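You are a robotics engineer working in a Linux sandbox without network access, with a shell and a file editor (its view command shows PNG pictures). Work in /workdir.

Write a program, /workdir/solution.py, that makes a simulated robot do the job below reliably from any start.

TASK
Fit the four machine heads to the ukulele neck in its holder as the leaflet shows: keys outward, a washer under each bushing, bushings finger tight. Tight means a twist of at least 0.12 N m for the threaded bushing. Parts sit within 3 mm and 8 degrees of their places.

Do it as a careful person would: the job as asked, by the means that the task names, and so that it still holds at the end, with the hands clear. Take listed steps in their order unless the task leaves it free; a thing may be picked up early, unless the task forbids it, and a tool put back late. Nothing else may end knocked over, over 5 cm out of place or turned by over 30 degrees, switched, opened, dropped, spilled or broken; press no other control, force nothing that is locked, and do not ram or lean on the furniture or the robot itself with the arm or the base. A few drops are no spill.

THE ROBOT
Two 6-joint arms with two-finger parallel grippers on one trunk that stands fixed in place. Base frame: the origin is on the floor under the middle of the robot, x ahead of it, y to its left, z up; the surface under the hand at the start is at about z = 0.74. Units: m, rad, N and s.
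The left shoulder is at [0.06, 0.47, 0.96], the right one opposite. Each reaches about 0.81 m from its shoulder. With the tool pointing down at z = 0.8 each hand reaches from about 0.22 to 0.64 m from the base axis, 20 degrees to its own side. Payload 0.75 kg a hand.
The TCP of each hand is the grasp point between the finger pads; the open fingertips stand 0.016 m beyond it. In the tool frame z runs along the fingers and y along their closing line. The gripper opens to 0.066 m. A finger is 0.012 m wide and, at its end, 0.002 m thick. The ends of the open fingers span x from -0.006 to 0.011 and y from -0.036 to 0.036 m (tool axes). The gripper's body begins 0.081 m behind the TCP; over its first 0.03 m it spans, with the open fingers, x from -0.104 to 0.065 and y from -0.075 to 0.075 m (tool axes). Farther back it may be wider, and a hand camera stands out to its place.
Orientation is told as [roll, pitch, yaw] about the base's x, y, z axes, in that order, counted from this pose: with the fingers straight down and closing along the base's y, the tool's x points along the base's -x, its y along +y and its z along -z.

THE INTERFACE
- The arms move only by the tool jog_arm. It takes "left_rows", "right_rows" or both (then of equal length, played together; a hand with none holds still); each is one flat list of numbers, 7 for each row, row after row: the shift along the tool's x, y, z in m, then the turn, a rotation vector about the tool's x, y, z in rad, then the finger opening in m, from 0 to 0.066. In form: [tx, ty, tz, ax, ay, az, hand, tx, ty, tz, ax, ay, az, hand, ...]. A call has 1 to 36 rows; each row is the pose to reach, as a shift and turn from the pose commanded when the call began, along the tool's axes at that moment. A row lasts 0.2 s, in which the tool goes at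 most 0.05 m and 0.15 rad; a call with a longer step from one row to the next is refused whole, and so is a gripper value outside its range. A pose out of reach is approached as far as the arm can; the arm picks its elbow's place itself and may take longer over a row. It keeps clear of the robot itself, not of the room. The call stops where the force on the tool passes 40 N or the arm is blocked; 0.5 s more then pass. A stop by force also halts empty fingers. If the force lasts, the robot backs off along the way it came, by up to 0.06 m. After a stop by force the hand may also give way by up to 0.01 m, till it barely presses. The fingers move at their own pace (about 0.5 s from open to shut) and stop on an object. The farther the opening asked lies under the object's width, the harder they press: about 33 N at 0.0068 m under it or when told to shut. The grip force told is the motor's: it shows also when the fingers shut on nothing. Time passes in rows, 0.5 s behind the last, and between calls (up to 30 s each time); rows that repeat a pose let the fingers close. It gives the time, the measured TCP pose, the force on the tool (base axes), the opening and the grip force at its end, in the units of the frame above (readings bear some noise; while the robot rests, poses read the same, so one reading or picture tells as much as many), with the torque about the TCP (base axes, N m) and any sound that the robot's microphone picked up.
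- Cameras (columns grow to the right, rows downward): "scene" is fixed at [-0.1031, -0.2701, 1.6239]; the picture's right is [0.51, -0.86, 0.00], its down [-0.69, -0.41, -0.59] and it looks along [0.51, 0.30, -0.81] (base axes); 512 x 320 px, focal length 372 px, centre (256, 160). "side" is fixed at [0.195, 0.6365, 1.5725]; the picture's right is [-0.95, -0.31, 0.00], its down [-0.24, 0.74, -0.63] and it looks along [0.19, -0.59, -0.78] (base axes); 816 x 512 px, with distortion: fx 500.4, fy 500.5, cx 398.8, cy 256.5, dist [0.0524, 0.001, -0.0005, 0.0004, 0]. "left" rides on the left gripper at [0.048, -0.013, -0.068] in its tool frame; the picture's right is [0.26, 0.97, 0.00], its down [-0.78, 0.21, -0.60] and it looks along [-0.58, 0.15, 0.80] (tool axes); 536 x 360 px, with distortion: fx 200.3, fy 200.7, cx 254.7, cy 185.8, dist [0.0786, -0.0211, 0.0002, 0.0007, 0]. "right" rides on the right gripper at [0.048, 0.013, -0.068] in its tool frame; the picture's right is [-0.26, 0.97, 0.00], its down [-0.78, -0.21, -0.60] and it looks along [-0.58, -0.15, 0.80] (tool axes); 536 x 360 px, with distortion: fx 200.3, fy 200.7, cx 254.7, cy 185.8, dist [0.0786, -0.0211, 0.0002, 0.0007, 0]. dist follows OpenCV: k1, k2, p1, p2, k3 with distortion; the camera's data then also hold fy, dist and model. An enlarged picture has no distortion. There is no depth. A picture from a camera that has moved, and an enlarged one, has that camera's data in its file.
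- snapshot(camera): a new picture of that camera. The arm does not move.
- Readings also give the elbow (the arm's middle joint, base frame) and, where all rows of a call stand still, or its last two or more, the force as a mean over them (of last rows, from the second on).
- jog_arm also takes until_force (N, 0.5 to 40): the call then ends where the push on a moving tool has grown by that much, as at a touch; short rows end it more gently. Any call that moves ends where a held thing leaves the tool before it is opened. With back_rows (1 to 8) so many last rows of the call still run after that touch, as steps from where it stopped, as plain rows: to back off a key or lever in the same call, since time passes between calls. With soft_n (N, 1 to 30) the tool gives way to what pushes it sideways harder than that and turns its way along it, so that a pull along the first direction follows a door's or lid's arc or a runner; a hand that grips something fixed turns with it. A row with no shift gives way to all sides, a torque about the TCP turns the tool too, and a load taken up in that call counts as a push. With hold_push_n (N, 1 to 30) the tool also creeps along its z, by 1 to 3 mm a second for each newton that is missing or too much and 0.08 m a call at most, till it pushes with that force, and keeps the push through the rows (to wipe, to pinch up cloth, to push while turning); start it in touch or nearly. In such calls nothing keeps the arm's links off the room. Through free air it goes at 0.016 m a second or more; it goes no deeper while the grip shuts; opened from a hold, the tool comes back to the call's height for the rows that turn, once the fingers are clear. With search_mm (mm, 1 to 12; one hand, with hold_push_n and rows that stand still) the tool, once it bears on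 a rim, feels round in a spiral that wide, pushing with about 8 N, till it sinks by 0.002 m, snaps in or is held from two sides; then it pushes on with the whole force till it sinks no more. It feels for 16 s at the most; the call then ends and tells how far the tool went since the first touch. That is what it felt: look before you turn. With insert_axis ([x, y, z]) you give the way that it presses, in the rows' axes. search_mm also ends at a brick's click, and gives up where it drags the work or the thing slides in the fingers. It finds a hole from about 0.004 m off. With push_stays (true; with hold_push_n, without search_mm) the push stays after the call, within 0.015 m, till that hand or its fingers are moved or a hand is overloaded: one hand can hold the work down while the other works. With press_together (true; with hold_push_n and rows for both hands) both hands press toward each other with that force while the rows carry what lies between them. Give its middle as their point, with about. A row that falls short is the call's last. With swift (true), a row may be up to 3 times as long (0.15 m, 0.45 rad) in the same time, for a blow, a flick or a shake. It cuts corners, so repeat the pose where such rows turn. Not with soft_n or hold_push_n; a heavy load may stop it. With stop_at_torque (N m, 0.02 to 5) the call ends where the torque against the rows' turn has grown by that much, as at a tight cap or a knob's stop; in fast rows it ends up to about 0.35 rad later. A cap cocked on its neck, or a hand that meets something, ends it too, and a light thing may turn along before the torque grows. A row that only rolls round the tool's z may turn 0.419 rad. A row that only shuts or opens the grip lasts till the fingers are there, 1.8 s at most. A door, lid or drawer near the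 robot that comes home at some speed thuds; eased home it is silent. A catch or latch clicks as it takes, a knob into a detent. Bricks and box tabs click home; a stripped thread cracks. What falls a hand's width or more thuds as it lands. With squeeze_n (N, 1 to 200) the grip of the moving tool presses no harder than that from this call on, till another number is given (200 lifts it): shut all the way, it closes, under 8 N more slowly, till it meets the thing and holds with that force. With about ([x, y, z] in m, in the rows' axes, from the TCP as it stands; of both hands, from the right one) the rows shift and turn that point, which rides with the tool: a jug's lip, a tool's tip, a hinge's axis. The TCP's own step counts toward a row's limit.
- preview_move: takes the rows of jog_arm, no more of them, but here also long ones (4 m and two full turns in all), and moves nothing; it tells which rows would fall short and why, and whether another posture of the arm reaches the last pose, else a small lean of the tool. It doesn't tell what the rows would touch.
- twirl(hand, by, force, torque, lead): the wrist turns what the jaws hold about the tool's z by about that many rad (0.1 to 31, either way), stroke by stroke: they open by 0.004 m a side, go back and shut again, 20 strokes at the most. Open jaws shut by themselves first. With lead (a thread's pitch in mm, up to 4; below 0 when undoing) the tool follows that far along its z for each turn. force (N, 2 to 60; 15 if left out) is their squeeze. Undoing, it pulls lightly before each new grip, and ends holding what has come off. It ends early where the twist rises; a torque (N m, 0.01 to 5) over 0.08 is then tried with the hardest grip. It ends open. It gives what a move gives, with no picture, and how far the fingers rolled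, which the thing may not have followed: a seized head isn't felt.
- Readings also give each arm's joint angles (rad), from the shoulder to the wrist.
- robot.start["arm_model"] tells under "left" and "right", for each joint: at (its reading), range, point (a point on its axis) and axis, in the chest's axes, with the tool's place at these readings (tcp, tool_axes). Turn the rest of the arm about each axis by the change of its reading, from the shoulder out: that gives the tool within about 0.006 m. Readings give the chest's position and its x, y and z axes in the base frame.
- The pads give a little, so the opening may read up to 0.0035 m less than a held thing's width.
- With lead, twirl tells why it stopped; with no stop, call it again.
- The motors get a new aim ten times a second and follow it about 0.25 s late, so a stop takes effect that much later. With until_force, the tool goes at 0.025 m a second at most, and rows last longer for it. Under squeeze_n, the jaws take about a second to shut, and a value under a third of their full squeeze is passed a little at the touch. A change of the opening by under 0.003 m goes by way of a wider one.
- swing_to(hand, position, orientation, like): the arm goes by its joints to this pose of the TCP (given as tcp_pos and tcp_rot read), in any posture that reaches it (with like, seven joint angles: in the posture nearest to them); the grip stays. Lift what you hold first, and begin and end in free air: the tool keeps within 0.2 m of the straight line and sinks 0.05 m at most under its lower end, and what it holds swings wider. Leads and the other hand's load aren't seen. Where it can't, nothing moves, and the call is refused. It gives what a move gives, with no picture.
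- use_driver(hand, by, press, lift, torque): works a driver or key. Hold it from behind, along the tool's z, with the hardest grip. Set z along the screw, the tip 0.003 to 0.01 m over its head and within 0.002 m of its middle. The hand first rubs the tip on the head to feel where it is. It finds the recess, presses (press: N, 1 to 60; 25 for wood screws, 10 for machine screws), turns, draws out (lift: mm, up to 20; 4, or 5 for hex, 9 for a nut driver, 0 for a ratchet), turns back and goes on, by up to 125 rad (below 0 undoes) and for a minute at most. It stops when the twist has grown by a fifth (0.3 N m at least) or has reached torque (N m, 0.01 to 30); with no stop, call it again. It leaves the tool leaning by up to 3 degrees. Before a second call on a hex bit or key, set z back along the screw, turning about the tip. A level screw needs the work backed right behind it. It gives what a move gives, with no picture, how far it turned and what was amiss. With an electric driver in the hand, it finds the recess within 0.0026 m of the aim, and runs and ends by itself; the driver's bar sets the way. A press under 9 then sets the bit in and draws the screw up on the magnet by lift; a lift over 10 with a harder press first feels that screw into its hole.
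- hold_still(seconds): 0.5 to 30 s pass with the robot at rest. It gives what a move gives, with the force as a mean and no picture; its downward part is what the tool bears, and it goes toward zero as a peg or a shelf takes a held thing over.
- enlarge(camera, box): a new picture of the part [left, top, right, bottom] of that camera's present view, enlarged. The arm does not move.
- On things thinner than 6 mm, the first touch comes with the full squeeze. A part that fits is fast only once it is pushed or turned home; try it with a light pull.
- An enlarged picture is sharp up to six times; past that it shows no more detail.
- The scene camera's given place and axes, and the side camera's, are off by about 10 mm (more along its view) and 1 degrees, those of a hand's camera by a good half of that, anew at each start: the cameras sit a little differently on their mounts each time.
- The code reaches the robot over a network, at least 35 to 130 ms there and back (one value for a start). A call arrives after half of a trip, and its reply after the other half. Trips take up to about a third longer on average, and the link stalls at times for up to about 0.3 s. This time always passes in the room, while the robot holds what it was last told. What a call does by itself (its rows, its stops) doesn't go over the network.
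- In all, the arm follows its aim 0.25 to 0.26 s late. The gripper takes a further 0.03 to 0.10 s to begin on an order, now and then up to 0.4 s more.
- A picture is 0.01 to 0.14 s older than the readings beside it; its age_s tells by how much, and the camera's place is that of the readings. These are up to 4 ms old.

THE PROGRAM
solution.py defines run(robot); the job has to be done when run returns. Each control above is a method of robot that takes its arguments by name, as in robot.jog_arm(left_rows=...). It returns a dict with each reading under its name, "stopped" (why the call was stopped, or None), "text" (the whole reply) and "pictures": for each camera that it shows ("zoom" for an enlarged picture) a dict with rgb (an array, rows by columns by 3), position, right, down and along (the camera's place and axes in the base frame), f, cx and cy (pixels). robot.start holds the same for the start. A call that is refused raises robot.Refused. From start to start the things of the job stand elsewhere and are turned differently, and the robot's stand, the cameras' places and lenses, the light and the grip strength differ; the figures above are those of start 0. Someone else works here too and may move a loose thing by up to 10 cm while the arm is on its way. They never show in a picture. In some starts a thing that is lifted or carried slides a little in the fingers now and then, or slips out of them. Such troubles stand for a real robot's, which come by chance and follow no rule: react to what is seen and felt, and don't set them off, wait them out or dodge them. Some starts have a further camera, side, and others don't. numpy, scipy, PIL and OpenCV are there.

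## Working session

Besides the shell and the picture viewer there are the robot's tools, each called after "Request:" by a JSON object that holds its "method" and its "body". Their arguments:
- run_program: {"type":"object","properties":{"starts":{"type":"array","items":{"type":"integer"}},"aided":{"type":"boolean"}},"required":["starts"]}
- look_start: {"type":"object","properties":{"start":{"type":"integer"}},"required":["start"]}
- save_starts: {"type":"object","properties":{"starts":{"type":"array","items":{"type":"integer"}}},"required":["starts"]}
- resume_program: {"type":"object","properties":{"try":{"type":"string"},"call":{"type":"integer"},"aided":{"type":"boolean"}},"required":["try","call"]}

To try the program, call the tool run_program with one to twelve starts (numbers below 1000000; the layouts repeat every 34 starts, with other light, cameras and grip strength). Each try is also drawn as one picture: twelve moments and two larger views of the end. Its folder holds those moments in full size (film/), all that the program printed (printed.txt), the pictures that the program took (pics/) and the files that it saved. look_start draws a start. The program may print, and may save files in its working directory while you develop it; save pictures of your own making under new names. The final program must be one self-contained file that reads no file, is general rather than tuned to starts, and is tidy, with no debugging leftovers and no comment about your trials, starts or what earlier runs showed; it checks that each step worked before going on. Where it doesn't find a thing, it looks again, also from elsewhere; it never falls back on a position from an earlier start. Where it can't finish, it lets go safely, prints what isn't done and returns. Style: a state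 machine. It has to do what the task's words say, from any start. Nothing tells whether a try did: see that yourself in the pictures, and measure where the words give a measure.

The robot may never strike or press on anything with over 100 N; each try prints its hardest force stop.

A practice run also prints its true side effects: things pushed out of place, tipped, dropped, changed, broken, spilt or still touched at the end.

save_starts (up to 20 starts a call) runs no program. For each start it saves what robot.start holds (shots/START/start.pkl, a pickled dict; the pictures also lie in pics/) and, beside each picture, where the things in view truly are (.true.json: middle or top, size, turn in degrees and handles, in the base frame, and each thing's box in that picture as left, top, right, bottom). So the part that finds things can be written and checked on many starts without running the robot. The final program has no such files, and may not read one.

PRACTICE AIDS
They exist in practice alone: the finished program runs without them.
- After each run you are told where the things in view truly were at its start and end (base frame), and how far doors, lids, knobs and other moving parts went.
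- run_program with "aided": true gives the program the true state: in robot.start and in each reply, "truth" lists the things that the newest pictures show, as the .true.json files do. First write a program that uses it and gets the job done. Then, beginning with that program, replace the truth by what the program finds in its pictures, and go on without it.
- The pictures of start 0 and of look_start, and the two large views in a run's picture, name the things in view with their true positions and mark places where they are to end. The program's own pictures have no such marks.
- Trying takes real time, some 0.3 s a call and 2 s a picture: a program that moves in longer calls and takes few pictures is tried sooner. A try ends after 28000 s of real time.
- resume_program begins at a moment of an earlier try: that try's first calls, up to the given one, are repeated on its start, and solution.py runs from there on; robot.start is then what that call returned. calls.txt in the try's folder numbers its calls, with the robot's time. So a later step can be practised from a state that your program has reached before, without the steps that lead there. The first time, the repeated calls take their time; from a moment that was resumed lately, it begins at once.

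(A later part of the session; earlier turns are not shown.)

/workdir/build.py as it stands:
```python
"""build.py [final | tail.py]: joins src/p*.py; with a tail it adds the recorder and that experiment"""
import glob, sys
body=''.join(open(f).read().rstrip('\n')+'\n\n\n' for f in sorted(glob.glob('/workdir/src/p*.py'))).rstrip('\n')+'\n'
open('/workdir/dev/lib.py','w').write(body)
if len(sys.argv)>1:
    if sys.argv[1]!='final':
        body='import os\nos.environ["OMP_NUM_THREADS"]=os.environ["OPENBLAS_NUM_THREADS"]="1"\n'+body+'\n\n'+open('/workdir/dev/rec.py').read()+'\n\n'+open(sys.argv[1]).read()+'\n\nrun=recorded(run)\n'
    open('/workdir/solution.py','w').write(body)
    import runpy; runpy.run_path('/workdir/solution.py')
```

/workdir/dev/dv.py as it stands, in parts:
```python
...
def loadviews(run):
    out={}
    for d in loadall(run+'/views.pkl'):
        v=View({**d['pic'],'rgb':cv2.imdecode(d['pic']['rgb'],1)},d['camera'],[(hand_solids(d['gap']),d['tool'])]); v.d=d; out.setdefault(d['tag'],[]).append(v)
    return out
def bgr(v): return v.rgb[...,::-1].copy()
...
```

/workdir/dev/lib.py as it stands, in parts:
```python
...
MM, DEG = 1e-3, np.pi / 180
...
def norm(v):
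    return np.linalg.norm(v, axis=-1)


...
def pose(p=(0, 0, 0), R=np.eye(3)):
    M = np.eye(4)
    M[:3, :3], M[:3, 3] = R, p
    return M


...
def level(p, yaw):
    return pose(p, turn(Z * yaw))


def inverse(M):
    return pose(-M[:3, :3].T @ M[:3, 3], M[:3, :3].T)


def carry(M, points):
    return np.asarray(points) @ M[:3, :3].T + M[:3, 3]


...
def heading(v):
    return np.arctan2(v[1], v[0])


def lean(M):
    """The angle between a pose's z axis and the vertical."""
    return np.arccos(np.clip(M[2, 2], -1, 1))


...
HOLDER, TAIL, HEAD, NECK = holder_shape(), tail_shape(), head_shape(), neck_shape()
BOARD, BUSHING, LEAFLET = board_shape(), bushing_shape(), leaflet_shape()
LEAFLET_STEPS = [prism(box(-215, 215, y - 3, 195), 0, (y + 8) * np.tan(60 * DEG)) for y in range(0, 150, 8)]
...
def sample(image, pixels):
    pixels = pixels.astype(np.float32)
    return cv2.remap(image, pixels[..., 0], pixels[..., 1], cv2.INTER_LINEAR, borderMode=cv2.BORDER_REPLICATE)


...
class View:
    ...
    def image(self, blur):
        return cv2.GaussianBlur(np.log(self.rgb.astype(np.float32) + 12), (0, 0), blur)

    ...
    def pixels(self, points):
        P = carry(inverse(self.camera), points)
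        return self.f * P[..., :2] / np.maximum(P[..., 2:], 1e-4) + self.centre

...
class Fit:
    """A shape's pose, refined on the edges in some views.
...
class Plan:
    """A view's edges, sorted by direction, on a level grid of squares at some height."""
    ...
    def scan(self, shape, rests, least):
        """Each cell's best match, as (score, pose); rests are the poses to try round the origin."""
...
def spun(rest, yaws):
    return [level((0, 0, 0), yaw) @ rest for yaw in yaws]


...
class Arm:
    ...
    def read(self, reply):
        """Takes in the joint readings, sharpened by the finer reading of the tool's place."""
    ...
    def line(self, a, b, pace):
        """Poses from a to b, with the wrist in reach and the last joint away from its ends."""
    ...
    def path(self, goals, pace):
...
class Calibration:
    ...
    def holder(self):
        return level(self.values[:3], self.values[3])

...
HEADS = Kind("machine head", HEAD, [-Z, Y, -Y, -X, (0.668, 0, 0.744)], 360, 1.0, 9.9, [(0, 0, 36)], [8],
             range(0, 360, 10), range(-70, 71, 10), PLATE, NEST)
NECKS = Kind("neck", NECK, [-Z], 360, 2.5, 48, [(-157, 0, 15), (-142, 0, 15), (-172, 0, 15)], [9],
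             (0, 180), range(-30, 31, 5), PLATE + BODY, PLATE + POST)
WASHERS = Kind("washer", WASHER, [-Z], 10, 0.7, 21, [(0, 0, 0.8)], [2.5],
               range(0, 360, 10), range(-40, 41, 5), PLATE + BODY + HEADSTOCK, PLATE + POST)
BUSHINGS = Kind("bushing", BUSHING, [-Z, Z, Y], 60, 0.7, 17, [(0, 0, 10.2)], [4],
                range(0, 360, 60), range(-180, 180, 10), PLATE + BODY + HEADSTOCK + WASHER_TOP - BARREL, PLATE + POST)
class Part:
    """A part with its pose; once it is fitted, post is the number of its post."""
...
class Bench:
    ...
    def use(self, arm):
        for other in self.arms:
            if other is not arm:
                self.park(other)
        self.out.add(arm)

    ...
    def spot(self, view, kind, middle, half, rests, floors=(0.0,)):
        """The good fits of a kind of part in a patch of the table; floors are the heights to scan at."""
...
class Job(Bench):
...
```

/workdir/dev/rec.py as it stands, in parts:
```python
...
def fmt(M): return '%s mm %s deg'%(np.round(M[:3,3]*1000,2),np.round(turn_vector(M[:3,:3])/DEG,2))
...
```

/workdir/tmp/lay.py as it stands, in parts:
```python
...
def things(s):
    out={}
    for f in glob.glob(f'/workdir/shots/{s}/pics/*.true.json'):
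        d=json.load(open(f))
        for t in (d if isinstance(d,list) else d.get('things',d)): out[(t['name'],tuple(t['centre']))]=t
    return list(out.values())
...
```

```bash
cd /workdir && cat dev/rec.py dev/dv.py dev/e12.py tmp/s12.py tmp/lay.py tmp/lg.py; cat dev/e9.py dev/e10.py
```

```text
import pickle, time, traceback, sys
np.set_printoptions(suppress=True,linewidth=200,precision=2)
cv2.setNumThreads(1)
_log=None; _rec=None
def log(*a):
    print(f'[{_rec.n if _rec else 0}]',*a,file=_log or sys.stdout,flush=True)
def keep(name,data):
    with open(name+'.pkl','ab') as f: pickle.dump(data,f)
def loadall(name):
    out=[]
    with open(name,'rb') as f:
        while 1:
            try: out.append(pickle.load(f))
            except EOFError: return out
def _pack(r):
    r=dict(r); r['pictures']={k:{**p,'rgb':cv2.imencode('.png',np.ascontiguousarray(p['rgb']),[16,1])[1]} for k,p in r.get('pictures',{}).items()}; return r
def unpack(r):
    r=dict(r); r['pictures']={k:{**p,'rgb':cv2.imdecode(p['rgb'],1)} for k,p in r.get('pictures',{}).items()}; return r
class Recorder:
    def __init__(s,robot):
        s.robot=robot; s.start=robot.start; s.Refused=robot.Refused; s.n=0; s.last=robot.start; keep('rec',('start',{},_pack(robot.start)))
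    def __getattr__(s,name):
        def call(**kw):
            try: r=getattr(s.robot,name)(**kw)
            except s.Refused as e:
                log('REFUSED',name,e); keep('rec',(name,kw,None)); raise
            s.n+=1; keep('rec',(name,kw,_pack(r))); s.last=r
            if r.get('stopped'): log('stopped:',r['stopped'])
            return r
        return call
class Replay:
    class Refused(Exception): pass
    class End(BaseException): pass
    def __init__(s,path,end=10**9):
        global _rec
        s.L=loadall(path+'/rec.pkl'); s.start=unpack(s.L[0][2]); s.n=0; s.k=0; s.end=end; _rec=s
    def __getattr__(s,name):
        def call(**kw):
            s.k+=1
            if s.k>=len(s.L) or s.n>=s.end: raise s.End()
            n,k,r=s.L[s.k]
            if n!=name: print('diverged',n,name); raise s.End()
            if r is None: raise s.Refused()
            s.n+=1; s.last=r; return unpack(r)
        return call
def recorded(f):
    def go(robot):
        global _log,_rec
        _log=open('log.txt','w'); _rec=Recorder(robot); t=time.time()
        try: f(_rec)
        except Exception as e: print('EXC',repr(e)); traceback.print_exc(file=_log)
        log('end; real',round(time.time()-t),'cpu',round(time.process_time()))
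    return go
def fmt(M): return '%s mm %s deg'%(np.round(M[:3,3]*1000,2),np.round(turn_vector(M[:3,:3])/DEG,2))
def snap(name,v,*pairs):
    im=v.rgb[...,::-1].copy()
    for (shape,M),col in zip(pairs,itertools.cycle(((0,255,0),(0,0,255),(255,200,0),(255,0,255)))):
        P=carry(M,shape.points[shape.seen(carry(inverse(M),v.camera[:3,3]))]); P=P[v.shows(P)]
        for u in v.pixels(P): cv2.circle(im,(int(u[0]*16),int(u[1]*16)),10,col,-1,cv2.LINE_AA,4)
    cv2.imwrite('v%03d_%s.jpg'%(_rec.n,name),im)
def shot(arm,tag,pts=None,**more):
    v=arm.look(pts); keep('views',dict(tag=tag,side=arm.side,pic=dict(rgb=cv2.imencode('.png',v.rgb)[1],f=v.f,cx=v.centre[0]+.5,cy=v.centre[1]+.5),camera=v.camera,tool=arm.tool,gap=arm.gap,q=arm.q,n=_rec.n,**more)); return v
import os
os.environ["OMP_NUM_THREADS"]=os.environ["OPENBLAS_NUM_THREADS"]="1"
import sys; sys.path[:0]=['/workdir/dev','/workdir/tmp']
os.system('python3 /workdir/build.py')
exec(compile(open('/workdir/dev/lib.py').read(),'/workdir/dev/lib.py','exec'))
exec(open('/workdir/dev/rec.py').read())
from mont import mont
def draw(v,shape,M,im=None,col=(0,255,0),k=1,r=12):
    im=cv2.resize(v.rgb[...,::-1].copy(),None,fx=k,fy=k,interpolation=cv2.INTER_CUBIC) if im is None else im
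    if shape is None: return im
    P=carry(M,shape.points[shape.seen(carry(inverse(M),v.camera[:3,3]))]); P=P[v.shows(P)]
    for u in v.pixels(P): cv2.circle(im,(int((u[0]+.5)*k*16-8),int((u[1]+.5)*k*16-8)),r,col,-1,cv2.LINE_AA,4)
    return im
def masked(v):
    g=np.dstack(np.meshgrid(np.arange(0,v.size[0],3),np.arange(0,v.size[1],3))).reshape(-1,2)
    h=v.hidden(carry(v.camera,np.c_[(g-v.centre)/v.f,np.ones(len(g))]*0.3)); im=v.rgb[...,::-1].copy(); im[g[h,1],g[h,0]]=(0,0,255); return im
def loadviews(run):
    out={}
    for d in loadall(run+'/views.pkl'):
        v=View({**d['pic'],'rgb':cv2.imdecode(d['pic']['rgb'],1)},d['camera'],[(hand_solids(d['gap']),d['tool'])]); v.d=d; out.setdefault(d['tag'],[]).append(v)
    return out
def bgr(v): return v.rgb[...,::-1].copy()
def ba(make,p,groups,reaches,fixed=(),slack=(0.7*MM,0.15*DEG),level_sd=0.3*DEG):
    """groups: [(views, pose)]; every view gets its own small correction"""
    names=list(p); x=np.array([p[k] for k in names],float); free=[i for i,k in enumerate(names) if k not in fixed]; n=len(free)
    def E(x):
        so,li,_=make(**dict(zip(names,x))); return np.vstack([s.edges() for s in so]+list(li))
    Ms=[M for _,M in groups]; own=[[np.zeros(6) for v in vs] for vs,_ in groups]
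    mv=lambda M,s:pose(M[:3,3]+s[:3],turn(s[3:])@M[:3,:3]); P=np.diag(1/np.repeat(slack,3)**2)
    for reach in np.array(reaches)*MM:
        sh=Shape(*make(**dict(zip(names,x)))); pts=lambda e:e[sh.index,:3]+(e[sh.index,3:6]-e[sh.index,:3])*sh.share[:,None]
        dS=np.array([(pts(E(x+np.eye(len(x))[i]*1e-2))-sh.points)/1e-2 for i in free])
        N=n+6*len(Ms); H=np.diag(np.r_[np.full(n,(MM/reach)**2*0.5),np.tile([1e5]*3+[1/level_sd**2]*2+[100],len(Ms))]); g=np.zeros(N); back=[]; good=tot=0
        for gi,(vs,_) in enumerate(groups):
            for vi,v in enumerate(vs):
                M=mv(Ms[gi],own[gi][vi]); J,off,found,ln=v.edges(sh,M,reach)
                if not len(J): continue
                idx=sh.seen(carry(inverse(M),v.camera[:3,3])); idx=idx[v.shows(carry(M,sh.points[idx]))]
                K=np.zeros((len(J),N)); K[:,:n]=np.einsum('pnk,nk->np',dS[:,idx],J[:,:3]@M[:3,:3]); K[:,n+6*gi:n+6*gi+6]=J
                w=found*ln/(1+(off/(0.5*reach))**2)**2/(2*MM*(0.3*reach)**2); good+=(found*ln*(abs(off)<reach/2)).sum(); tot+=ln.sum()
                A=np.linalg.inv(J.T*w@J+P); B=J.T*w@K; b=J.T@(w*off)-P@own[gi][vi]
                H+=K.T*w@K-B.T@A@B; g+=K.T@(w*off)-B.T@A@b; back.append((gi,vi,A,B,b))
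        d=np.linalg.solve(H,g); x[free]+=d[:n]; Ms=[mv(M,d[n+6*i:n+6*i+6]) for i,M in enumerate(Ms)]
        for gi,vi,A,B,b in back: own[gi][vi]+=A@(b-B@d)
    p=dict(zip(names,np.round(x,2).tolist())); print('good %.2f'%(good/tot),p)
    for M,o in zip(Ms,own): print(' at',M[:3,3]*1000,'z axis',M[:3,2]*57.3,'rms',np.sqrt(np.mean(np.square(o),0))*([1000]*3+[57.3]*3))
    return p,Shape(*make(**p)),[[mv(M,s) for s in o] for M,o in zip(Ms,own)],Ms
def ortho(v,M,x0,x1,y0,y1,z,k):
    g=np.dstack(np.meshgrid(np.arange(x0,x1,1/k),np.arange(y0,y1,1/k))); P=carry(M,np.dstack([g,np.full(g.shape[:2],z)])*MM)
    im=sample(bgr(v),v.pixels(P)); im[~v.shows(P.reshape(-1,3),0).reshape(g.shape[:2])]=0
    for x in range(-500,500,10):
        if x0<x<x1: im[:8+8*(x%50==0),int((x-x0)*k)]=(0,255,0); x%50 or cv2.putText(im,str(x),(int((x-x0)*k)+2,26),0,.4,(0,255,0))
        if y0<x<y1: im[int((x-y0)*k),:8+8*(x%50==0)]=(0,255,0); x%50 or cv2.putText(im,str(x),(18,int((x-y0)*k)),0,.4,(0,255,0))
    return im
def seek(vs,shape,rests,p,z,spread=[2*MM]*2+[1*MM,.01,.01,.2],r=0.02,grain=0.7):
    c=[]
    for v in vs: c+=Plan(v,np.array(p[:2])-r,np.array(p[:2])+r,z,grain*MM).scan(shape,rests,0.05)[:1]
    print(' scores',np.round([x[0] for x in c],2))
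    f=max((Fit(vs,shape,x[1],spread,[2,1.5,1,.7]) for x in c),key=lambda f:f.quality); print(' q',round(f.quality,2)); return f.pose
def run(robot):
    job=Job(robot); job.calibrate(); z=job.holder[2,3]
    more=dict(holder=job.holder,leaflet=job.leaflet)
    for y in (-0.16,0.2):
        arm=job.watch(np.array([0.3,y,z]),12*DEG); shot(arm,'wide',**more)
    P=np.mgrid[0.19:0.78:0.02,-0.38:0.34:0.02,z:z+1].reshape(3,-1).T
    P=P[job.terrain().above(P,job.terrain().heights)>-0.03]
    half=np.array([0.07,0.11]); near=np.array([0.3,0.2,z])
    while len(P):
        inside=(abs(P[:,None,:2]-P[:,:2])<half+0.005).all(2)
        first=norm(P-near).argmin(); k=(inside.sum(1)*inside[first]).argmax(); point=P[inside[k]].mean(0); near=point
        arm=job.watch(point,12*DEG)
        if arm is None: log('no vantage',point); P=P[~inside[k]]; continue
        v=shot(arm,'tile',point+at(box(-85,85,-125,125),10),point=point,**more)
        seen=(v.shows(P+Z*0.01,25)&(abs(P-point)[:,:2]<half+0.04).all(1))|(norm(P-point)<0.03); seen[first]|=seen.sum()<3
        P=P[~seen]; log('tile',point,arm.side,round(v.f),seen.sum(),len(P))
    for a in job.arms: job.park(a)
exec(open('dev/dv.py').read())
from lay import things
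NAME={'machine head':HEADS,'threaded bushing':BUSHINGS,'washer':WASHERS}
print([len(k.lies) for k in (HEADS,NECKS,WASHERS,BUSHINGS)])
R={k:([],[]) for k in NAME.values()}; t0=time.time(); n=0
for s in map(int,sys.argv[1:]):
    V=loadviews('runs/028_start%d'%s); T=things(s%34); job=Job.__new__(Job); job.arms=[]; job.parts=[]; d=V['tile'][0].d
    job.holder,job.leaflet=d['holder'],d['leaflet']; z=job.holder[2,3]
    t=[t for t in T if t['name']=='washer board'][0]; job.board=level((*t['centre'][:2],z),t['yaw']*DEG)
    t=[t for t in T if 'neck' in t['name']][0]; job.parts=[Part(NECKS,level((*t['centre'][:2],z),t['yaw']*DEG)@pose((0.156,0,0)))]
    for v in V['tile']:
        v.blockers.append((LEAFLET_STEPS[::3],job.leaflet)); n+=1
        for name,kind in NAME.items():
            for f in job.spot(v,kind,v.d['tile'].mean(0),TILE/2+0.01,kind.lies):
                c=carry(f.pose,kind.shape.middle); e=min(norm(c[:2]-t['centre'][:2]) for t in T if t['name']==name)
                R[kind][int(e>0.008)].append((round(f.score,2),round(f.quality,2),round(f.length*1000),round(lean(f.pose)/DEG),s,np.round(c*1000).astype(int).tolist()))
print((time.time()-t0)/n)
for k,(a,b) in R.items():
    print(k.name,len(a),len(b)); print('  true',*[str(x).replace('np.float64','') for x in sorted(a,key=lambda x:x[1])[:8]]); print('  false',*[str(x).replace('np.float64','') for x in sorted(b,key=lambda x:-x[1])[:8]])
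import json,glob,numpy as np,cv2
def things(s):
    out={}
    for f in glob.glob(f'/workdir/shots/{s}/pics/*.true.json'):
        d=json.load(open(f))
        for t in (d if isinstance(d,list) else d.get('things',d)): out[(t['name'],tuple(t['centre']))]=t
    return list(out.values())
if __name__=='__main__':
    ims=[]
    for s in range(20):
        im=np.full((400,300,3),255,np.uint8); P=lambda x,y:(int((0.5-y)*400),int((0.8-x)*400))
        im=np.full((270,380,3),255,np.uint8)
        for t in things(s):
            c=np.array(t['centre'][:2]); y=np.radians(t['yaw']); R=np.array([[np.cos(y),-np.sin(y)],[np.sin(y),np.cos(y)]])
            q=[P(*(c+R@(np.array(t['size'][:2])*k/2))) for k in ((1,1),(1,-1),(-1,-1),(-1,1))]
            col={'machine head':(255,0,0),'threaded bushing':(0,0,255)}.get(t['name'],(0,120,0))
            cv2.polylines(im,[np.array(q)],True,col,1)
            if t['tilt']>5: cv2.putText(im,str(t['tilt']),P(*c),0,.4,(0,0,0))
        for y in (0.47,-0.47): cv2.circle(im,P(0.06,y),int(0.58*400),(200,200,200),1)
        cv2.putText(im,str(s),(5,15),0,.5,(0,0,0)); cv2.rectangle(im,(0,0),(379,269),(0,0,0)); ims.append(im)
    cv2.imwrite('/workdir/tmp/lay.png',np.vstack([np.hstack(ims[i:i+4]) for i in range(0,20,4)]))
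import sys,glob,re
run=sys.argv[1]; run=sorted(glob.glob('/workdir/runs/'+run+'*'))[-1]; lo=int(sys.argv[2]) if len(sys.argv)>2 else 0; hi=int(sys.argv[3]) if len(sys.argv)>3 else 10**9
pat=sys.argv[4] if len(sys.argv)>4 else '.'
H=[]; n=0
for l in open(run+'/log.txt'):
    l=re.sub(r'\s+',' ',l).replace('[ ','[').replace(' ]',']').strip(); m=re.match(r'\[(\d+)\]',l); n=int(m[1]) if m else n
    if not lo<=n<=hi: continue
    if '] hover' in l: H.append(l.split('hover ')[1]); continue
    if H and re.search(pat,'hover'): print('   hover x%d'%len(H),H[0],'->',H[-1])
    H=[]
    if re.search(pat,l): print(l[:260])
exec(open('/workdir/dev/ex2.py').read())
def hexlook(job,arm,post,M,tag):
    view=arm.look(carry(M,ring3(0.02)))
    f=Fit([view],BUSHING,M,[1*MM,1*MM,3*MM,1*DEG,1*DEG,10*DEG],[2.5,2,1.5,1,0.7,0.5]); snap(tag,view,(BUSHING,f.pose)); return f
def run(robot):
    job=restore(robot,'023_start0','washers'); kind=BUSHINGS
    arm,grip,goal,post,part=job.choose(kind); job.pick(arm,part,grip)
    goal=shifted(goal,Z*(job.holder[2,3]+kind.seat-goal[2,3]))
    off=lambda:((arm.tool@arm.held)[:3,3]-seen[:3,3])*1000
    for k in range(4):
        seen=job.line_up(arm,goal,post,kind.entry+2.5*MM,0.5*MM)
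        seen=shifted(seen,[0,-0.8*MM,0]); arm.hover(seen[:3,3]+Z*(kind.entry+2.5*MM),arm.held[:3,3],0.5*MM)
        arm.sink(arm.held[:3,3],8*MM); log('sunk',off())
        if off()[2]<kind.entry*1000-3: break
        arm.move(shifted(arm.tool,Z*.01),pace=.004)
    for k in range(5):
        z=off()[2]; arm.move(shifted(seen,Z*(z-5)*MM)@inverse(arm.held),pace=0.003,learn=0); log('down',off(),robot.last[arm.side+'_force'])
        if z-off()[2]<2: break
    hexlook(job,arm,post,arm.tool@arm.held,'held')
    arm.grip(0.028); M=arm.tool@arm.held; arm.part=None; part.post=post; part.pose=M
    f=hexlook(job,arm,post,M,'free'); log('free',f.quality,fmt(inverse(seen)@f.pose)); part.pose=f.pose
    checkpoint(job,'b1')
exec(open('/workdir/dev/ex2.py').read())
def hexlook(job,arm,post,M,tag):
    view=arm.look(carry(M,ring3(0.02)))
    f=Fit([view],BUSHING,M,[1*MM,1*MM,3*MM,1*DEG,1*DEG,10*DEG],[2.5,2,1.5,1,0.7,0.5]); snap(tag,view,(BUSHING,f.pose)); return f
def run(robot):
    job=restore(robot,'024_start0','b1'); kind=BUSHINGS; arm=job.arms[1]; part=[p for p in job.parts if p.kind is kind and p.post is not None][0]
    seat=job.holder[2,3]+kind.seat
    yaw0=heading(-arm.tool[:3,0]); tilt=12*DEG; P=part.pose[:3,3].copy()
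    def tool(a): return pose(P)@grasp((0,0,10.7),yaw0+a*DEG,tilt,(3.5,0,16-3.5))
    def arc(a,b): return arm.path([tool(t) for t in np.linspace(a,b,int(abs(a-b)/7.5)+1)[1:]],0.04)
    pad=np.array([3.5,0,12.5])*MM; a=0
    for k in range(45):
        arm.hover(P+Z*10.7*MM,pad,1.2*MM,0.9*MM,6)
        m0=(carry(arm.tool,pad)-P-Z*10.7*MM)*1000
        J=arc(a,-30); J=[arm.command-arm.lead]*2+J+J[-1:]; st=''
        try: arm.drive(J,[0.0]*len(J),learn=0,squeeze_n=15,stop_at_torque=0.25)
        except Setback as e: st=str(e)[:60]
        r=robot.last; yaw=wrap(heading(-arm.tool[:3,0])-yaw0)/DEG
        log('STROKE',k,'start',m0,'end',(carry(arm.tool,pad)-P-Z*10.7*MM)*1000,'yaw %.1f gap %.1f'%(yaw,arm.gap*1000),r['right_torque'][2],r['right_force'],r['right_grasp_force'],st)
        a=yaw+60 if not st else 30
        J=arc(yaw,a); J=[arm.command-arm.lead]*2+J+J[-1:]
        arm.drive(J,[0.028]*len(J))
        if k%3==0 or st:
            f=hexlook(job,arm,0,level(P,yaw0+yaw*DEG),'hex'); log('HEX %.2f'%f.quality,(f.pose[:3,3]-P)*1000,'above seat %.2f yaw %.1f'%((f.pose[2,3]-seat)*1000,wrap(heading(f.pose[:,0])-yaw0,60*DEG)/DEG)); P[2]=f.pose[2,3]
        if st or abs(yaw+30)>5: break
    checkpoint(job,'t1')
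```

```bash
cd /workdir && cat tmp/mont.py; cat > tmp/r1.py <<'E'
exec(open('dev/dv.py').read())
s=int(sys.argv[1]); V=loadviews('runs/030_start%d'%s)
ims=[bgr(v) for v in V['wide']+V['tile']]
print([ (v.d['side'],round(v.f),v.size.tolist()) for v in V['wide']+V['tile']])
ims=[cv2.resize(i,(536,360)) for i in ims]
while len(ims)%4: ims.append(ims[0]*0)
cv2.imwrite('tmp/a.png',cv2.resize(np.vstack([np.hstack(ims[i:i+4]) for i in range(0,len(ims),4)]),None,fx=.85,fy=.85,interpolation=cv2.INTER_AREA))
E
python3 tmp/r1.py 3; grep tile runs/030_start3/log.txt; python3 -c "
import sys; sys.path.insert(0,'tmp')
from lay import things
for t in things(3): print(t)
"
```

```text
import sys, numpy as np, cv2
def mont(files,out,cols=2,scale=1.0,label=True):
    ims=[]
    for f in files:
        im=cv2.imread(f) if isinstance(f,str) else f
        if scale!=1: im=cv2.resize(im,None,fx=scale,fy=scale,interpolation=cv2.INTER_AREA if scale<1 else cv2.INTER_CUBIC)
        if label and isinstance(f,str): cv2.putText(im,f.split('/')[-1][:-4],(3,14),0,0.45,(0,255,255),1)
        ims.append(im)
    h=max(i.shape[0] for i in ims); w=max(i.shape[1] for i in ims)
    rows=(len(ims)+cols-1)//cols
    M=np.zeros((rows*h,cols*w,3),np.uint8)
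    for k,i in enumerate(ims): M[k//cols*h:k//cols*h+i.shape[0],k%cols*w:k%cols*w+i.shape[1]]=i
    cv2.imwrite(out,M)
if __name__=='__main__':
    mont(sys.argv[4:],sys.argv[1],int(sys.argv[2]),float(sys.argv[3]))
[('right', 208, [536, 357]), ('left', 208, [536, 357]), ('left', 453, [536, 357]), ('right', 430, [536, 357]), ('right', 447, [536, 357]), ('right', 451, [536, 357]), ('right', 435, [536, 357]), ('right', 409, [536, 357]), ('right', 402, [536, 357]), ('right', 402, [536, 357]), ('right', 401, [536, 357]), ('left', 418, [536, 357]), ('left', 445, [536, 357]), ('left', 412, [536, 357]), ('left', 412, [536, 357]), ('right', 420, [536, 357]), ('right', 410, [536, 357]), ('left', 464, [536, 357]), ('right', 442, [536, 357])]
[44] tile [0.25 0.1  0.74] left 453 107 839
[47] tile [ 0.39 -0.06  0.74] right 430 114 725
[49] tile [ 0.25 -0.16  0.74] right 447 96 629
[51] tile [ 0.41 -0.3   0.74] right 451 69 560
[53] tile [ 0.55 -0.28  0.74] right 435 91 469
[55] tile [ 0.71 -0.28  0.74] right 409 87 382
[57] tile [ 0.77 -0.16  0.74] right 402 1 381
[59] tile [ 0.59 -0.03  0.74] right 402 88 293
[61] tile [0.47 0.06 0.74] right 401 69 224
[64] tile [0.4  0.23 0.74] left 418 66 158
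[66] tile [0.56 0.24 0.74] left 445 63 95
[68] tile [0.69 0.28 0.74] left 412 25 70
[70] tile [0.64 0.11 0.74] left 412 3 67
[73] tile [ 0.5  -0.12  0.74] right 420 6 61
[75] tile [0.32 0.03 0.74] right 410 2 59
[78] tile [0.25 0.29 0.74] left 464 30 29
[81] tile [ 0.25 -0.35  0.74] right 442 29 0
{'name': 'machine head', 'centre': [0.395, -0.065, 0.765], 'size': [0.03, 0.058, 0.05], 'yaw': 102.0, 'tilt': 0, 'foot_top_z': [0.74, 0.79], 'box': [176, 82, 200, 125]}
{'name': 'machine head', 'centre': [0.56, -0.092, 0.765], 'size': [0.03, 0.058, 0.05], 'yaw': 151.0, 'tilt': 0, 'foot_top_z': [0.74, 0.79], 'box': [171, 182, 185, 202]}
{'name': 'machine head', 'centre': [0.457, -0.135, 0.765], 'size': [0.03, 0.058, 0.05], 'yaw': 111.0, 'tilt': 0, 'foot_top_z': [0.74, 0.79], 'box': [128, 111, 156, 137]}
{'name': 'machine head', 'centre': [0.419, -0.217, 0.765], 'size': [0.03, 0.058, 0.05], 'yaw': 43.0, 'tilt': 0, 'foot_top_z': [0.74, 0.79], 'box': [49, 74, 102, 110]}
{'name': 'bass ukulele neck', 'centre': [0.267, 0.272, 0.754], 'size': [0.446, 0.082, 0.028], 'yaw': -83.0, 'tilt': 0, 'foot_top_z': [0.74, 0.768], 'box': [274, 7, 541, 108]}
{'name': 'washer', 'centre': [0.265, -0.083, 0.759], 'size': [0.021, 0.021, 0.002], 'yaw': -90.0, 'tilt': 0, 'foot_top_z': [0.758, 0.76]}
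{'name': 'washer', 'centre': [0.265, -0.128, 0.759], 'size': [0.021, 0.021, 0.002], 'yaw': -90.0, 'tilt': 0, 'foot_top_z': [0.758, 0.76]}
{'name': 'washer', 'centre': [0.265, -0.173, 0.759], 'size': [0.021, 0.021, 0.002], 'yaw': -90.0, 'tilt': 0, 'foot_top_z': [0.758, 0.76]}
{'name': 'washer', 'centre': [0.265, -0.218, 0.759], 'size': [0.021, 0.021, 0.002], 'yaw': -90.0, 'tilt': 0, 'foot_top_z': [0.758, 0.76]}
{'name': 'threaded bushing', 'centre': [0.391, -0.124, 0.749], 'size': [0.017, 0.02, 0.014], 'yaw': -108.0, 'tilt': 90, 'foot_top_z': [0.736, 0.761], 'box': [141, 82, 156, 96]}
{'name': 'threaded bushing', 'centre': [0.503, -0.059, 0.747], 'size': [0.017, 0.02, 0.014], 'yaw': -141.0, 'tilt': 0, 'foot_top_z': [0.74, 0.753], 'box': [187, 160, 192, 169]}
{'name': 'threaded bushing', 'centre': [0.21, -0.13, 0.747], 'size': [0.017, 0.02, 0.014], 'yaw': -22.0, 'tilt': 0, 'foot_top_z': [0.74, 0.753]}
{'name': 'threaded bushing', 'centre': [0.498, -0.228, 0.747], 'size': [0.017, 0.02, 0.014], 'yaw': 106.0, 'tilt': 0, 'foot_top_z': [0.74, 0.753], 'box': [78, 133, 94, 143]}
{'name': 'washer board', 'centre': [0.29, -0.15, 0.749], 'size': [0.18, 0.11, 0.018], 'yaw': -90.0, 'tilt': 0, 'foot_top_z': [0.74, 0.758], 'box': [43, -4, 199, 69]}
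{'name': 'leaflet', 'centre': [0.733, 0.086, 0.873], 'size': [0.42, 0.193, 0.265], 'yaw': -98.0, 'tilt': 0, 'foot_top_z': [0.74, 1.005], 'box': [83, 202, 332, 375]}
```

View /workdir/tmp/a.png

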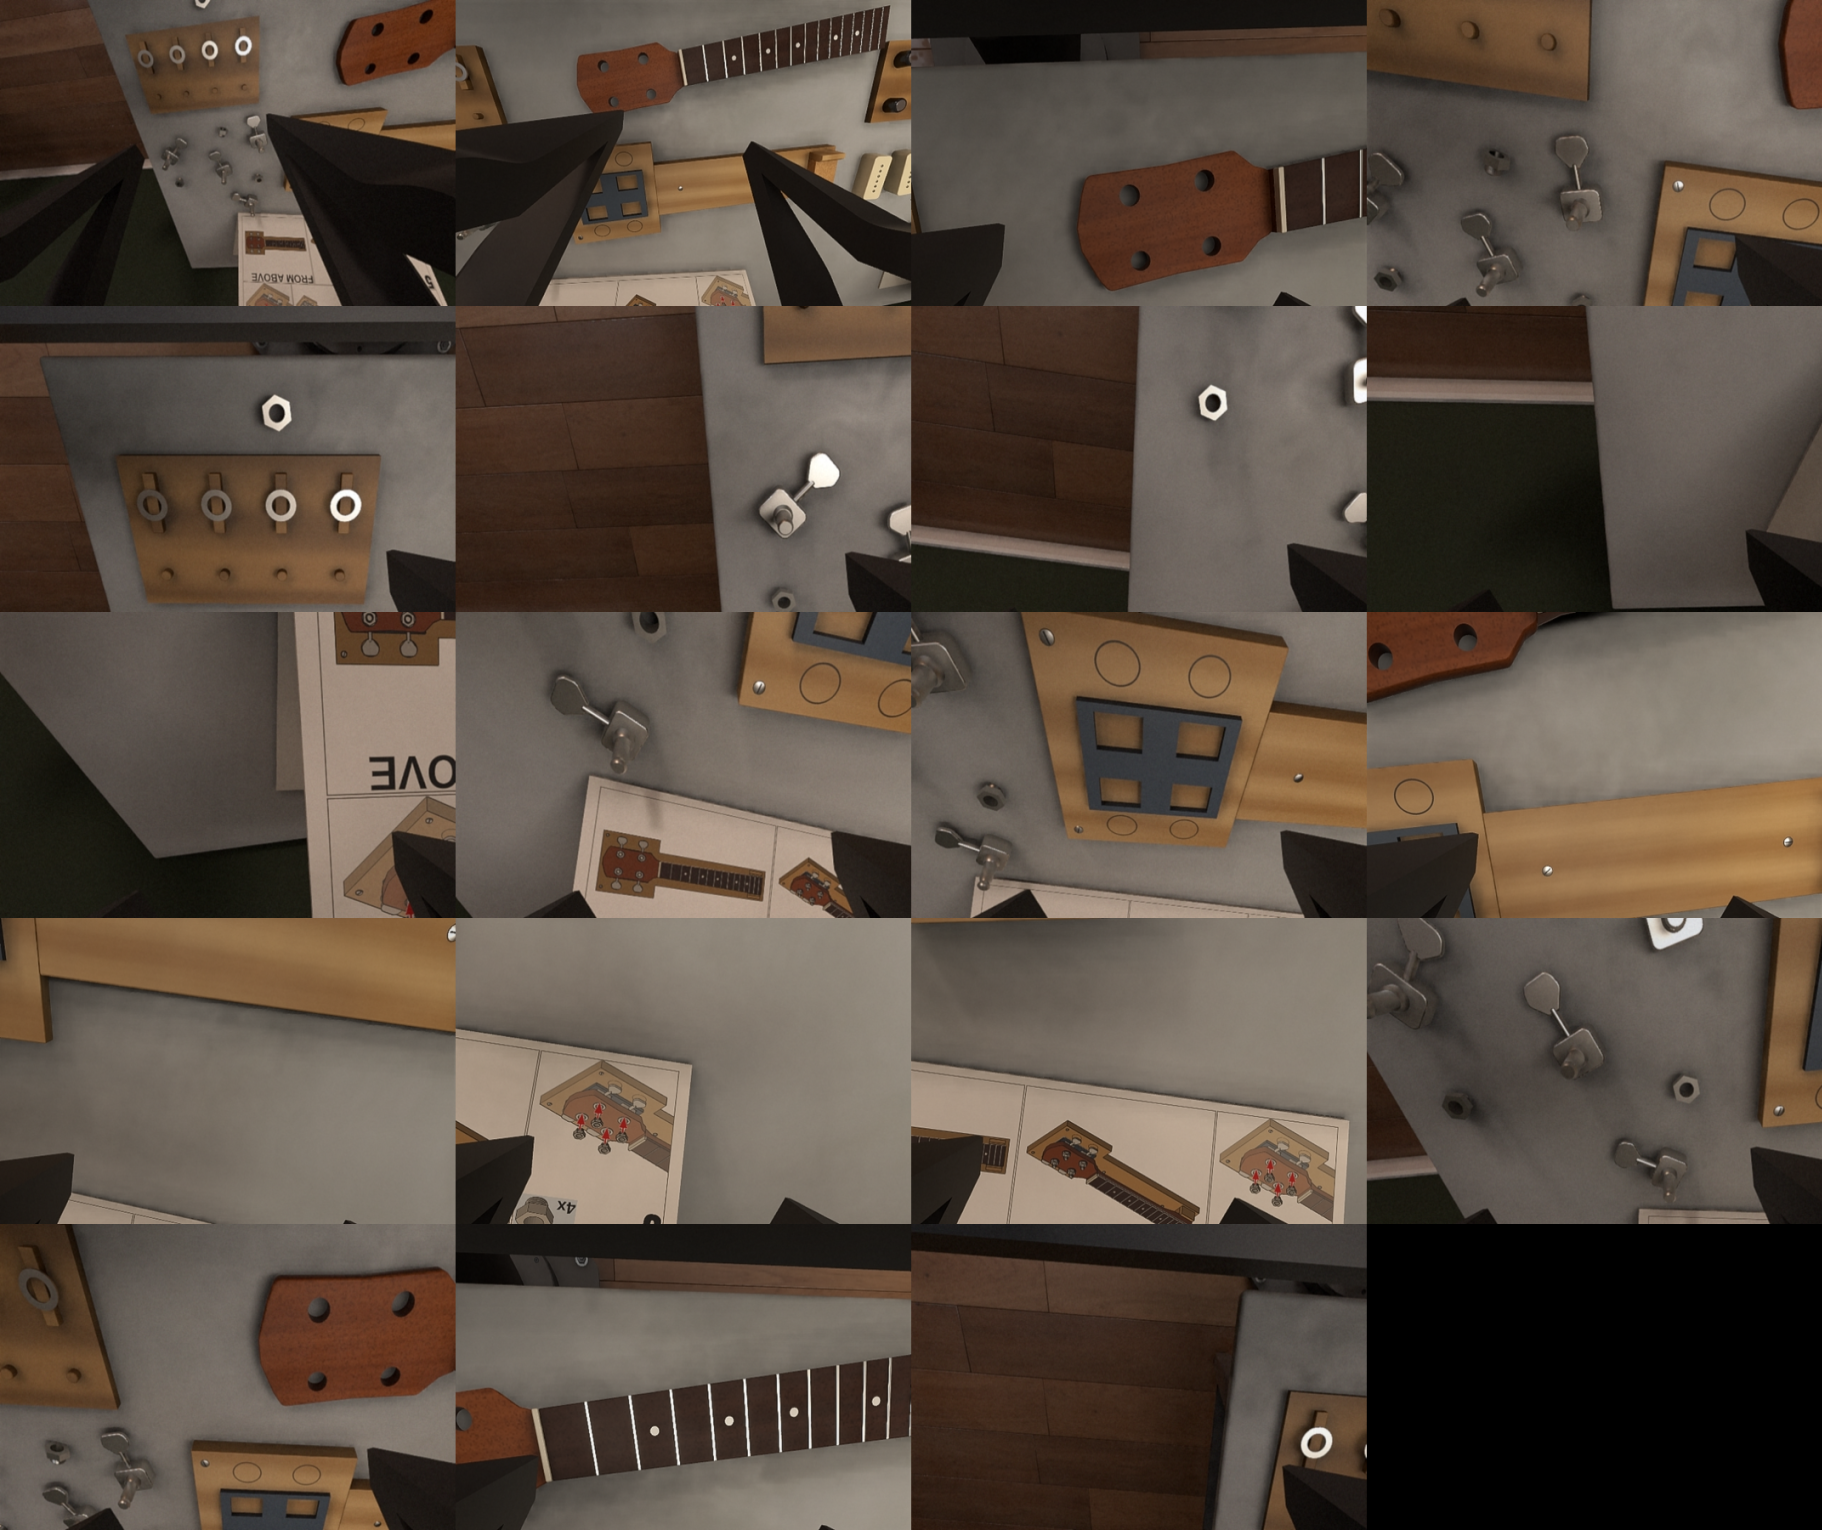

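```bash
cd /workdir && cat > tmp/r2.py <<'E'
exec(open('dev/dv.py').read())
from lay import things
for s in (36,3,4,15,16,43,53):
    V=loadviews('runs/030_start%d'%s); T=things(s%34); z=V['wide'][0].d['holder'][2,3]
    for name,shape,v,zz,off,lo,hi in (('washer board',BOARD,V['wide'][0],10,0,(0.2,-0.36),(0.5,0.04)),('bass ukulele neck',NECK,V['wide'][1],18,0.156,(0.18,-0.2),(0.53,0.3))):
        t=[t for t in T if t['name']==name][0]; truth=level((*t['centre'][:2],z),t['yaw']*DEG)@pose((off,0,0))
        t0=time.time(); g=2.5*MM
        pl=Plan(v,lo,hi,z+zz*MM,g,200 if off else 90)
        m=pl.scan(shape,spun(pose(Z*z),np.arange(0,2*np.pi,min(4*g/shape.size,0.1)*(0.6 if off else 1))),0.1)
        t1=time.time()
        f=[Fit([v],shape,x[1],[5*MM,5*MM,0.5*MM,0.004,0.004,0.1],[8,6,5,4,3,3]) for x in m[:3]]
        print(s,name[-5:],'%.1fs'%(t1-t0),[round(x[0],2) for x in m[:3]],[(round(x.quality,2),round(x.length,2)) for x in f],fmt(inverse(truth)@f[0].pose))
E
python3 tmp/r2.py
sed -e "s/028_start/030_start/; s/v.d\['tile'\].mean(0),TILE\/2+0.01/v.d['point'],np.array([0.11,0.14])/" tmp/s12.py > tmp/r3.py; python3 tmp/r3.py 36 3 4 15 16 43 53
```

```text
36 board 0.2s [np.float64(0.44), np.float64(0.35), np.float64(0.32)] [(np.float64(0.51), np.float64(1.12)), (np.float64(0.27), np.float64(1.25)), (np.float64(0.39), np.float64(0.81))] [-0.82 -6.44 -0.53] mm [  0.07   0.08 179.75] deg
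36  neck 1.1s [np.float64(0.8), np.float64(0.56), np.float64(0.5)] [(np.float64(0.92), np.float64(2.2)), (np.float64(0.69), np.float64(2.2)), (np.float64(0.4), np.float64(2.15))] [-2.93 -5.23  0.02] mm [ 0.1   0.11 -0.37] deg
3 board 0.2s [np.float64(0.52), np.float64(0.41), np.float64(0.35)] [(np.float64(0.64), np.float64(1.19)), (np.float64(0.39), np.float64(1.19)), (np.float64(0.31), np.float64(1.23))] [ 7.08 -0.94 -0.84] mm [-0.03  0.07 -0.87] deg
3  neck 0.6s [np.float64(0.96), np.float64(0.67), np.float64(0.67)] [(np.float64(0.91), np.float64(2.61)), (np.float64(0.91), np.float64(2.63)), (np.float64(0.64), np.float64(2.6))] [ 4.69  1.8  -0.21] mm [-0.18 -0.22 -0.6 ] deg
4 board 0.1s [np.float64(0.52), np.float64(0.45), np.float64(0.29)] [(np.float64(0.55), np.float64(1.22)), (np.float64(0.35), np.float64(1.22)), (np.float64(0.31), np.float64(1.24))] [ 1.17 -2.15 -0.18] mm [  -0.01    0.04 -179.53] deg
4  neck 0.6s [np.float64(0.92), np.float64(0.92), np.float64(0.71)] [(np.float64(0.92), np.float64(2.69)), (np.float64(0.88), np.float64(2.69)), (np.float64(0.63), np.float64(2.68))] [-0.47 -4.04  0.23] mm [0.34 0.07 0.89] deg
15 board 0.1s [np.float64(0.5), np.float64(0.43), np.float64(0.36)] [(np.float64(0.66), np.float64(1.24)), (np.float64(0.4), np.float64(1.24)), (np.float64(0.3), np.float64(1.24))] [ 3.24  1.76 -0.6 ] mm [-0.39 -0.04 -1.12] deg
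15  neck 0.6s [np.float64(0.89), np.float64(0.76), np.float64(0.58)] [(np.float64(0.88), np.float64(2.54)), (np.float64(0.87), np.float64(2.54)), (np.float64(0.51), np.float64(2.54))] [ 1.8   5.07 -1.04] mm [-0.59 -0.02 -1.21] deg
16 board 0.1s [np.float64(0.52), np.float64(0.39), np.float64(0.39)] [(np.float64(0.65), np.float64(1.21)), (np.float64(0.32), np.float64(1.23)), (np.float64(0.34), np.float64(1.22))] [-5.43  4.84  0.06] mm [0.41 0.24 0.93] deg
16  neck 0.6s [np.float64(0.68), np.float64(0.49), np.float64(0.44)] [(np.float64(0.78), np.float64(1.85)), (np.float64(0.65), np.float64(1.69)), (np.float64(0.33), np.float64(2.12))] [-7.13 -0.76  0.05] mm [ 0.09 -0.24  0.51] deg
43 board 0.1s [np.float64(0.54), np.float64(0.41), np.float64(0.29)] [(np.float64(0.54), np.float64(1.24)), (np.float64(0.33), np.float64(1.23)), (np.float64(0.29), np.float64(1.2))] [-5.8   5.43 -0.2 ] mm [  -0.07   -0.59 -179.27] deg
43  neck 0.6s [np.float64(0.84), np.float64(0.52), np.float64(0.5)] [(np.float64(0.91), np.float64(2.34)), (np.float64(0.45), np.float64(2.38)), (np.float64(0.37), np.float64(2.53))] [-7.6   4.12 -0.33] mm [-0.44 -0.01  0.84] deg
53 board 0.1s [np.float64(0.58), np.float64(0.43), np.float64(0.31)] [(np.float64(0.55), np.float64(1.19)), (np.float64(0.41), np.float64(1.22)), (np.float64(0.36), np.float64(1.22))] [ 2.74 -1.22 -0.41] mm [  0.1    0.03 179.77] deg
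53  neck 0.6s [np.float64(0.84), np.float64(0.52), np.float64(0.48)] [(np.float64(0.86), np.float64(2.38)), (np.float64(0.46), np.float64(2.29)), (np.float64(0.44), np.float64(2.54))] [-1.2 -1.7 -0.4] mm [ 0.3   0.09 -0.36] deg
[315, 142, 1, 37]
1.7801788640678475
machine head 44 592
  true ((0.54), (0.15), 405, 0, 53, [423, -92, 765]) ((0.31), (0.17), 323, 90, 43, [469, -50, 769]) ((0.36), (0.22), 337, 90, 53, [503, -127, 768]) ((0.53), (0.31), 297, 0, 43, [466, -45, 766]) ((0.4), (0.31), 320, 0, 53, [504, -127, 765]) ((0.63), (0.31), 392, 0, 53, [505, -129, 765]) ((0.67), (0.33), 412, 0, 53, [420, -91, 764]) ((0.52), (0.34), 417, 0, 3, [395, -73, 766])
  false ((0.68), (0.63), 390, 0, 15, [597, -155, 766]) ((0.32), (0.62), 165, 0, 43, [587, -188, 765]) ((0.69), (0.59), 402, 0, 43, [688, -175, 766]) ((0.65), (0.49), 395, 0, 16, [513, -148, 766]) ((0.65), (0.48), 397, 0, 3, [456, -143, 767]) ((0.63), (0.48), 398, 0, 15, [620, -72, 766]) ((0.45), (0.48), 244, 138, 53, [500, 39, 774]) ((0.46), (0.47), 295, 90, 4, [611, -305, 769])
bushing 38 685
  true ((0.2), (0.13), 173, 90, 36, [625, -239, 748]) ((0.27), (0.18), 147, 0, 36, [617, -232, 747]) ((0.34), (0.19), 203, 90, 43, [274, -143, 749]) ((0.71), (0.2), 228, 180, 43, [425, 190, 747]) ((0.87), (0.26), 215, 180, 3, [210, -136, 748]) ((0.61), (0.27), 212, 180, 16, [258, -98, 748]) ((0.78), (0.28), 160, 0, 36, [241, -75, 746]) ((0.75), (0.29), 145, 0, 16, [258, -95, 748])
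  false ((0.67), (0.6), 179, 90, 16, [594, -379, 750]) ((0.83), (0.59), 162, 0, 16, [516, -326, 748]) ((0.63), (0.57), 178, 90, 16, [608, -378, 750]) ((0.49), (0.55), 179, 90, 36, [472, -17, 772]) ((0.49), (0.55), 179, 90, 36, [472, -17, 773]) ((0.64), (0.55), 179, 90, 3, [418, 99, 775]) ((0.64), (0.55), 179, 90, 3, [418, 99, 774]) ((0.61), (0.55), 179, 90, 16, [695, -377, 750])
washer 54 605
  true ((0.35), (0.16), 162, 0, 4, [265, -224, 759]) ((0.27), (0.17), 163, 0, 4, [268, -217, 759]) ((0.27), (0.18), 159, 0, 53, [277, -238, 759]) ((0.38), (0.22), 162, 0, 15, [315, -224, 760]) ((1.01), (0.46), 162, 0, 4, [264, -219, 760]) ((0.97), (0.56), 162, 0, 53, [281, -239, 759]) ((1.01), (0.58), 161, 0, 53, [280, -194, 759]) ((1.06), (0.59), 147, 0, 53, [279, -104, 759])
  false ((1.06), (0.83), 161, 0, 43, [338, -221, 760]) ((1.05), (0.78), 163, 0, 16, [322, -268, 760]) ((0.63), (0.77), 83, 0, 16, [323, -313, 760]) ((0.8), (0.73), 112, 0, 16, [323, -313, 760]) ((0.98), (0.69), 162, 0, 16, [322, -223, 760]) ((0.61), (0.69), 162, 0, 16, [322, -223, 760]) ((1.04), (0.68), 163, 0, 16, [323, -313, 760]) ((0.66), (0.67), 92, 0, 16, [322, -268, 760])
```

```bash
cd /workdir && cat > tmp/r4.py <<'E'
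exec(open('dev/dv.py').read())
from lay import things
NAME={'machine head':HEADS,'threaded bushing':BUSHINGS,'washer':WASHERS}
def tint(v,shape,M):
    P=carry(M,np.vstack([0.85*s.upper+0.15*s.upper.mean(0) for s in shape.solids]))
    c=sample(v.image(0.7),v.pixels(P)[None])[0]
    return np.median(c[:,0]-c[:,2])
out=[]
for s in (36,3,4,15,16,43,53):
    V=loadviews('runs/030_start%d'%s); T=things(s%34); job=Job.__new__(Job); job.arms=[]; job.parts=[]; d=V['tile'][0].d
    job.holder,job.leaflet=d['holder'],d['leaflet']; z=job.holder[2,3]
    for shape,v,zz,off,lo,hi in ((BOARD,V['wide'][0],10,0,(0.2,-0.36),(0.5,0.04)),(NECK,V['wide'][1],18,0.156,(0.18,-0.2),(0.53,0.3))):
        g=2.5*MM; pl=Plan(v,lo,hi,z+zz*MM,g,200 if off else 90)
        m=pl.scan(shape,spun(pose(Z*z),np.arange(0,2*np.pi,min(4*g/shape.size,0.1)*(0.6 if off else 1))),0.1)
        f=Fit([v],shape,m[0][1],[5*MM,5*MM,0.5*MM,0.004,0.004,0.1],[8,6,5,4,3,3]); M=level((*f.pose[:2,3],z),heading(f.pose[:,0]))
        if off: job.parts=[Part(NECKS,M)]
        else: job.board=M
    print(s,'board',fmt(job.board),[t['centre'][:2] for t in T if t['name']=='washer'][:1])
    for k,v in enumerate(V['tile']):
        v.blockers.append((LEAFLET_STEPS[::3],job.leaflet))
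        for name,kind in NAME.items():
            for f in job.spot(v,kind,v.d['point'],np.array([0.11,0.14]),kind.lies):
                c=carry(f.pose,kind.shape.middle); e=min(norm(c[:2]-t['centre'][:2]) for t in T if t['name']==name)
                px=norm(c-v.camera[:3,3])/v.f/MM
                f2=Fit([v],kind.shape,f.pose,[2 * MM, 2 * MM, 0.5 * MM, 0.004, 0.004, 0.15],[2*px]*2)
                out.append(dict(s=s,k=k,side=v.d['side'],name=name,e=e,score=f.score,q=f.quality,q2=f2.quality,len=f.length,lean=lean(f.pose)/DEG,tint=tint(v,kind.shape,f.pose),pose=f.pose,c=c))
pickle.dump(out,open('tmp/cands.pkl','wb'))
E
python3 tmp/r4.py; cat > tmp/r5.py <<'E'
import pickle,numpy as np,matplotlib; matplotlib.use('Agg'); import matplotlib.pyplot as P
O=pickle.load(open('tmp/cands.pkl','rb')); f,ax=P.subplots(3,2,figsize=(14,13))
for r,n in enumerate(('machine head','threaded bushing','washer')):
    for o in O:
        if o['name']==n:
            kw=dict(c='g' if o['e']<0.012 else 'r',marker='o' if o['lean']<10 else 'x' if o['lean']<170 else 'v',s=18)
            ax[r,0].scatter(o['score'],o['tint'],**kw)
            if o['tint']<0.45: ax[r,1].scatter(o['score'],o['q2'],**kw)
    ax[r,0].set_title(n+' score/tint'); ax[r,1].set_title('score/q2')
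P.tight_layout(); P.savefig('tmp/a.png',dpi=80)
E
python3 tmp/r5.py
```

```text
36 board [ 263.61 -208.84  739.73] mm [ 0.    0.   86.75] deg [[0.249, -0.141]]
3 board [ 289.06 -157.08  741.34] mm [  0.     0.   -90.87] deg [[0.265, -0.083]]
4 board [ 287.85 -151.17  740.6 ] mm [ 0.    0.   90.47] deg [[0.265, -0.083]]
15 board [ 341.76 -153.24  740.76] mm [  0.     0.   -91.12] deg [[0.315, -0.083]]
16 board [ 344.84 -244.57  741.1 ] mm [  0.     0.   -89.07] deg [[0.315, -0.183]]
43 board [ 357.12 -151.93  740.48] mm [ 0.    0.   93.73] deg [[0.324, -0.092]]
53 board [ 304.83 -170.76  739.75] mm [ 0.    0.   90.77] deg [[0.28, -0.101]]Traceback (most recent call last):
  File "/workdir/tmp/r5.py", line 1, in <module>
    import pickle,numpy as np,matplotlib; matplotlib.use('Agg'); import matplotlib.pyplot as P
    ^^^^^^^^^^^^^^^^^^^^^^^^^^^^^^^^^^^^
ModuleNotFoundError: No module named 'matplotlib'
```

```bash
cd /workdir && cat > tmp/sc.py <<'E'
import numpy as np,cv2
def scatter(pts,xr,yr,title,size=(520,340)):
    im=np.full((size[1],size[0],3),255,np.uint8); P=lambda x,y:(int(30+(x-xr[0])/(xr[1]-xr[0])*(size[0]-40)),int(size[1]-20-(y-yr[0])/(yr[1]-yr[0])*(size[1]-40)))
    for x in np.arange(xr[0],xr[1]+1e-6,0.1): cv2.line(im,P(x,yr[0]),P(x,yr[1]),(225,)*3); cv2.putText(im,'%.1f'%x,(P(x,0)[0]-8,size[1]-5),0,.35,(0,0,0))
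    for y in np.arange(yr[0],yr[1]+1e-6,0.2): cv2.line(im,P(xr[0],y),P(xr[1],y),(225,)*3); cv2.putText(im,'%.1f'%y,(2,P(0,y)[1]),0,.35,(0,0,0))
    for x,y,col,m in pts: cv2.drawMarker(im,P(x,y),col,m,7,1)
    cv2.putText(im,title,(40,14),0,.45,(0,0,0)); return im
E
cat > tmp/r5.py <<'E'
import pickle,sys; sys.path.insert(0,'tmp'); from sc import *
O=pickle.load(open('tmp/cands.pkl','rb')); R=[]
for n in ('machine head','threaded bushing','washer'):
    st=lambda o:((0,160,0) if o['e']<0.012 else (0,0,255),4 if o['lean']<10 else 1 if o['lean']<170 else 6)
    R.append(np.hstack([scatter([(o['score'],o['tint'],*st(o)) for o in O if o['name']==n],(0.2,1.1),(-0.2,1.4),n+' score/tint'),scatter([(o['score'],o['q2'],*st(o)) for o in O if o['name']==n and o['tint']<.45],(0.2,1.1),(0,1),'score/q2')]))
cv2.imwrite('tmp/a.png',np.vstack(R))
E
python3 tmp/r5.py
```

```text
(no output)
```

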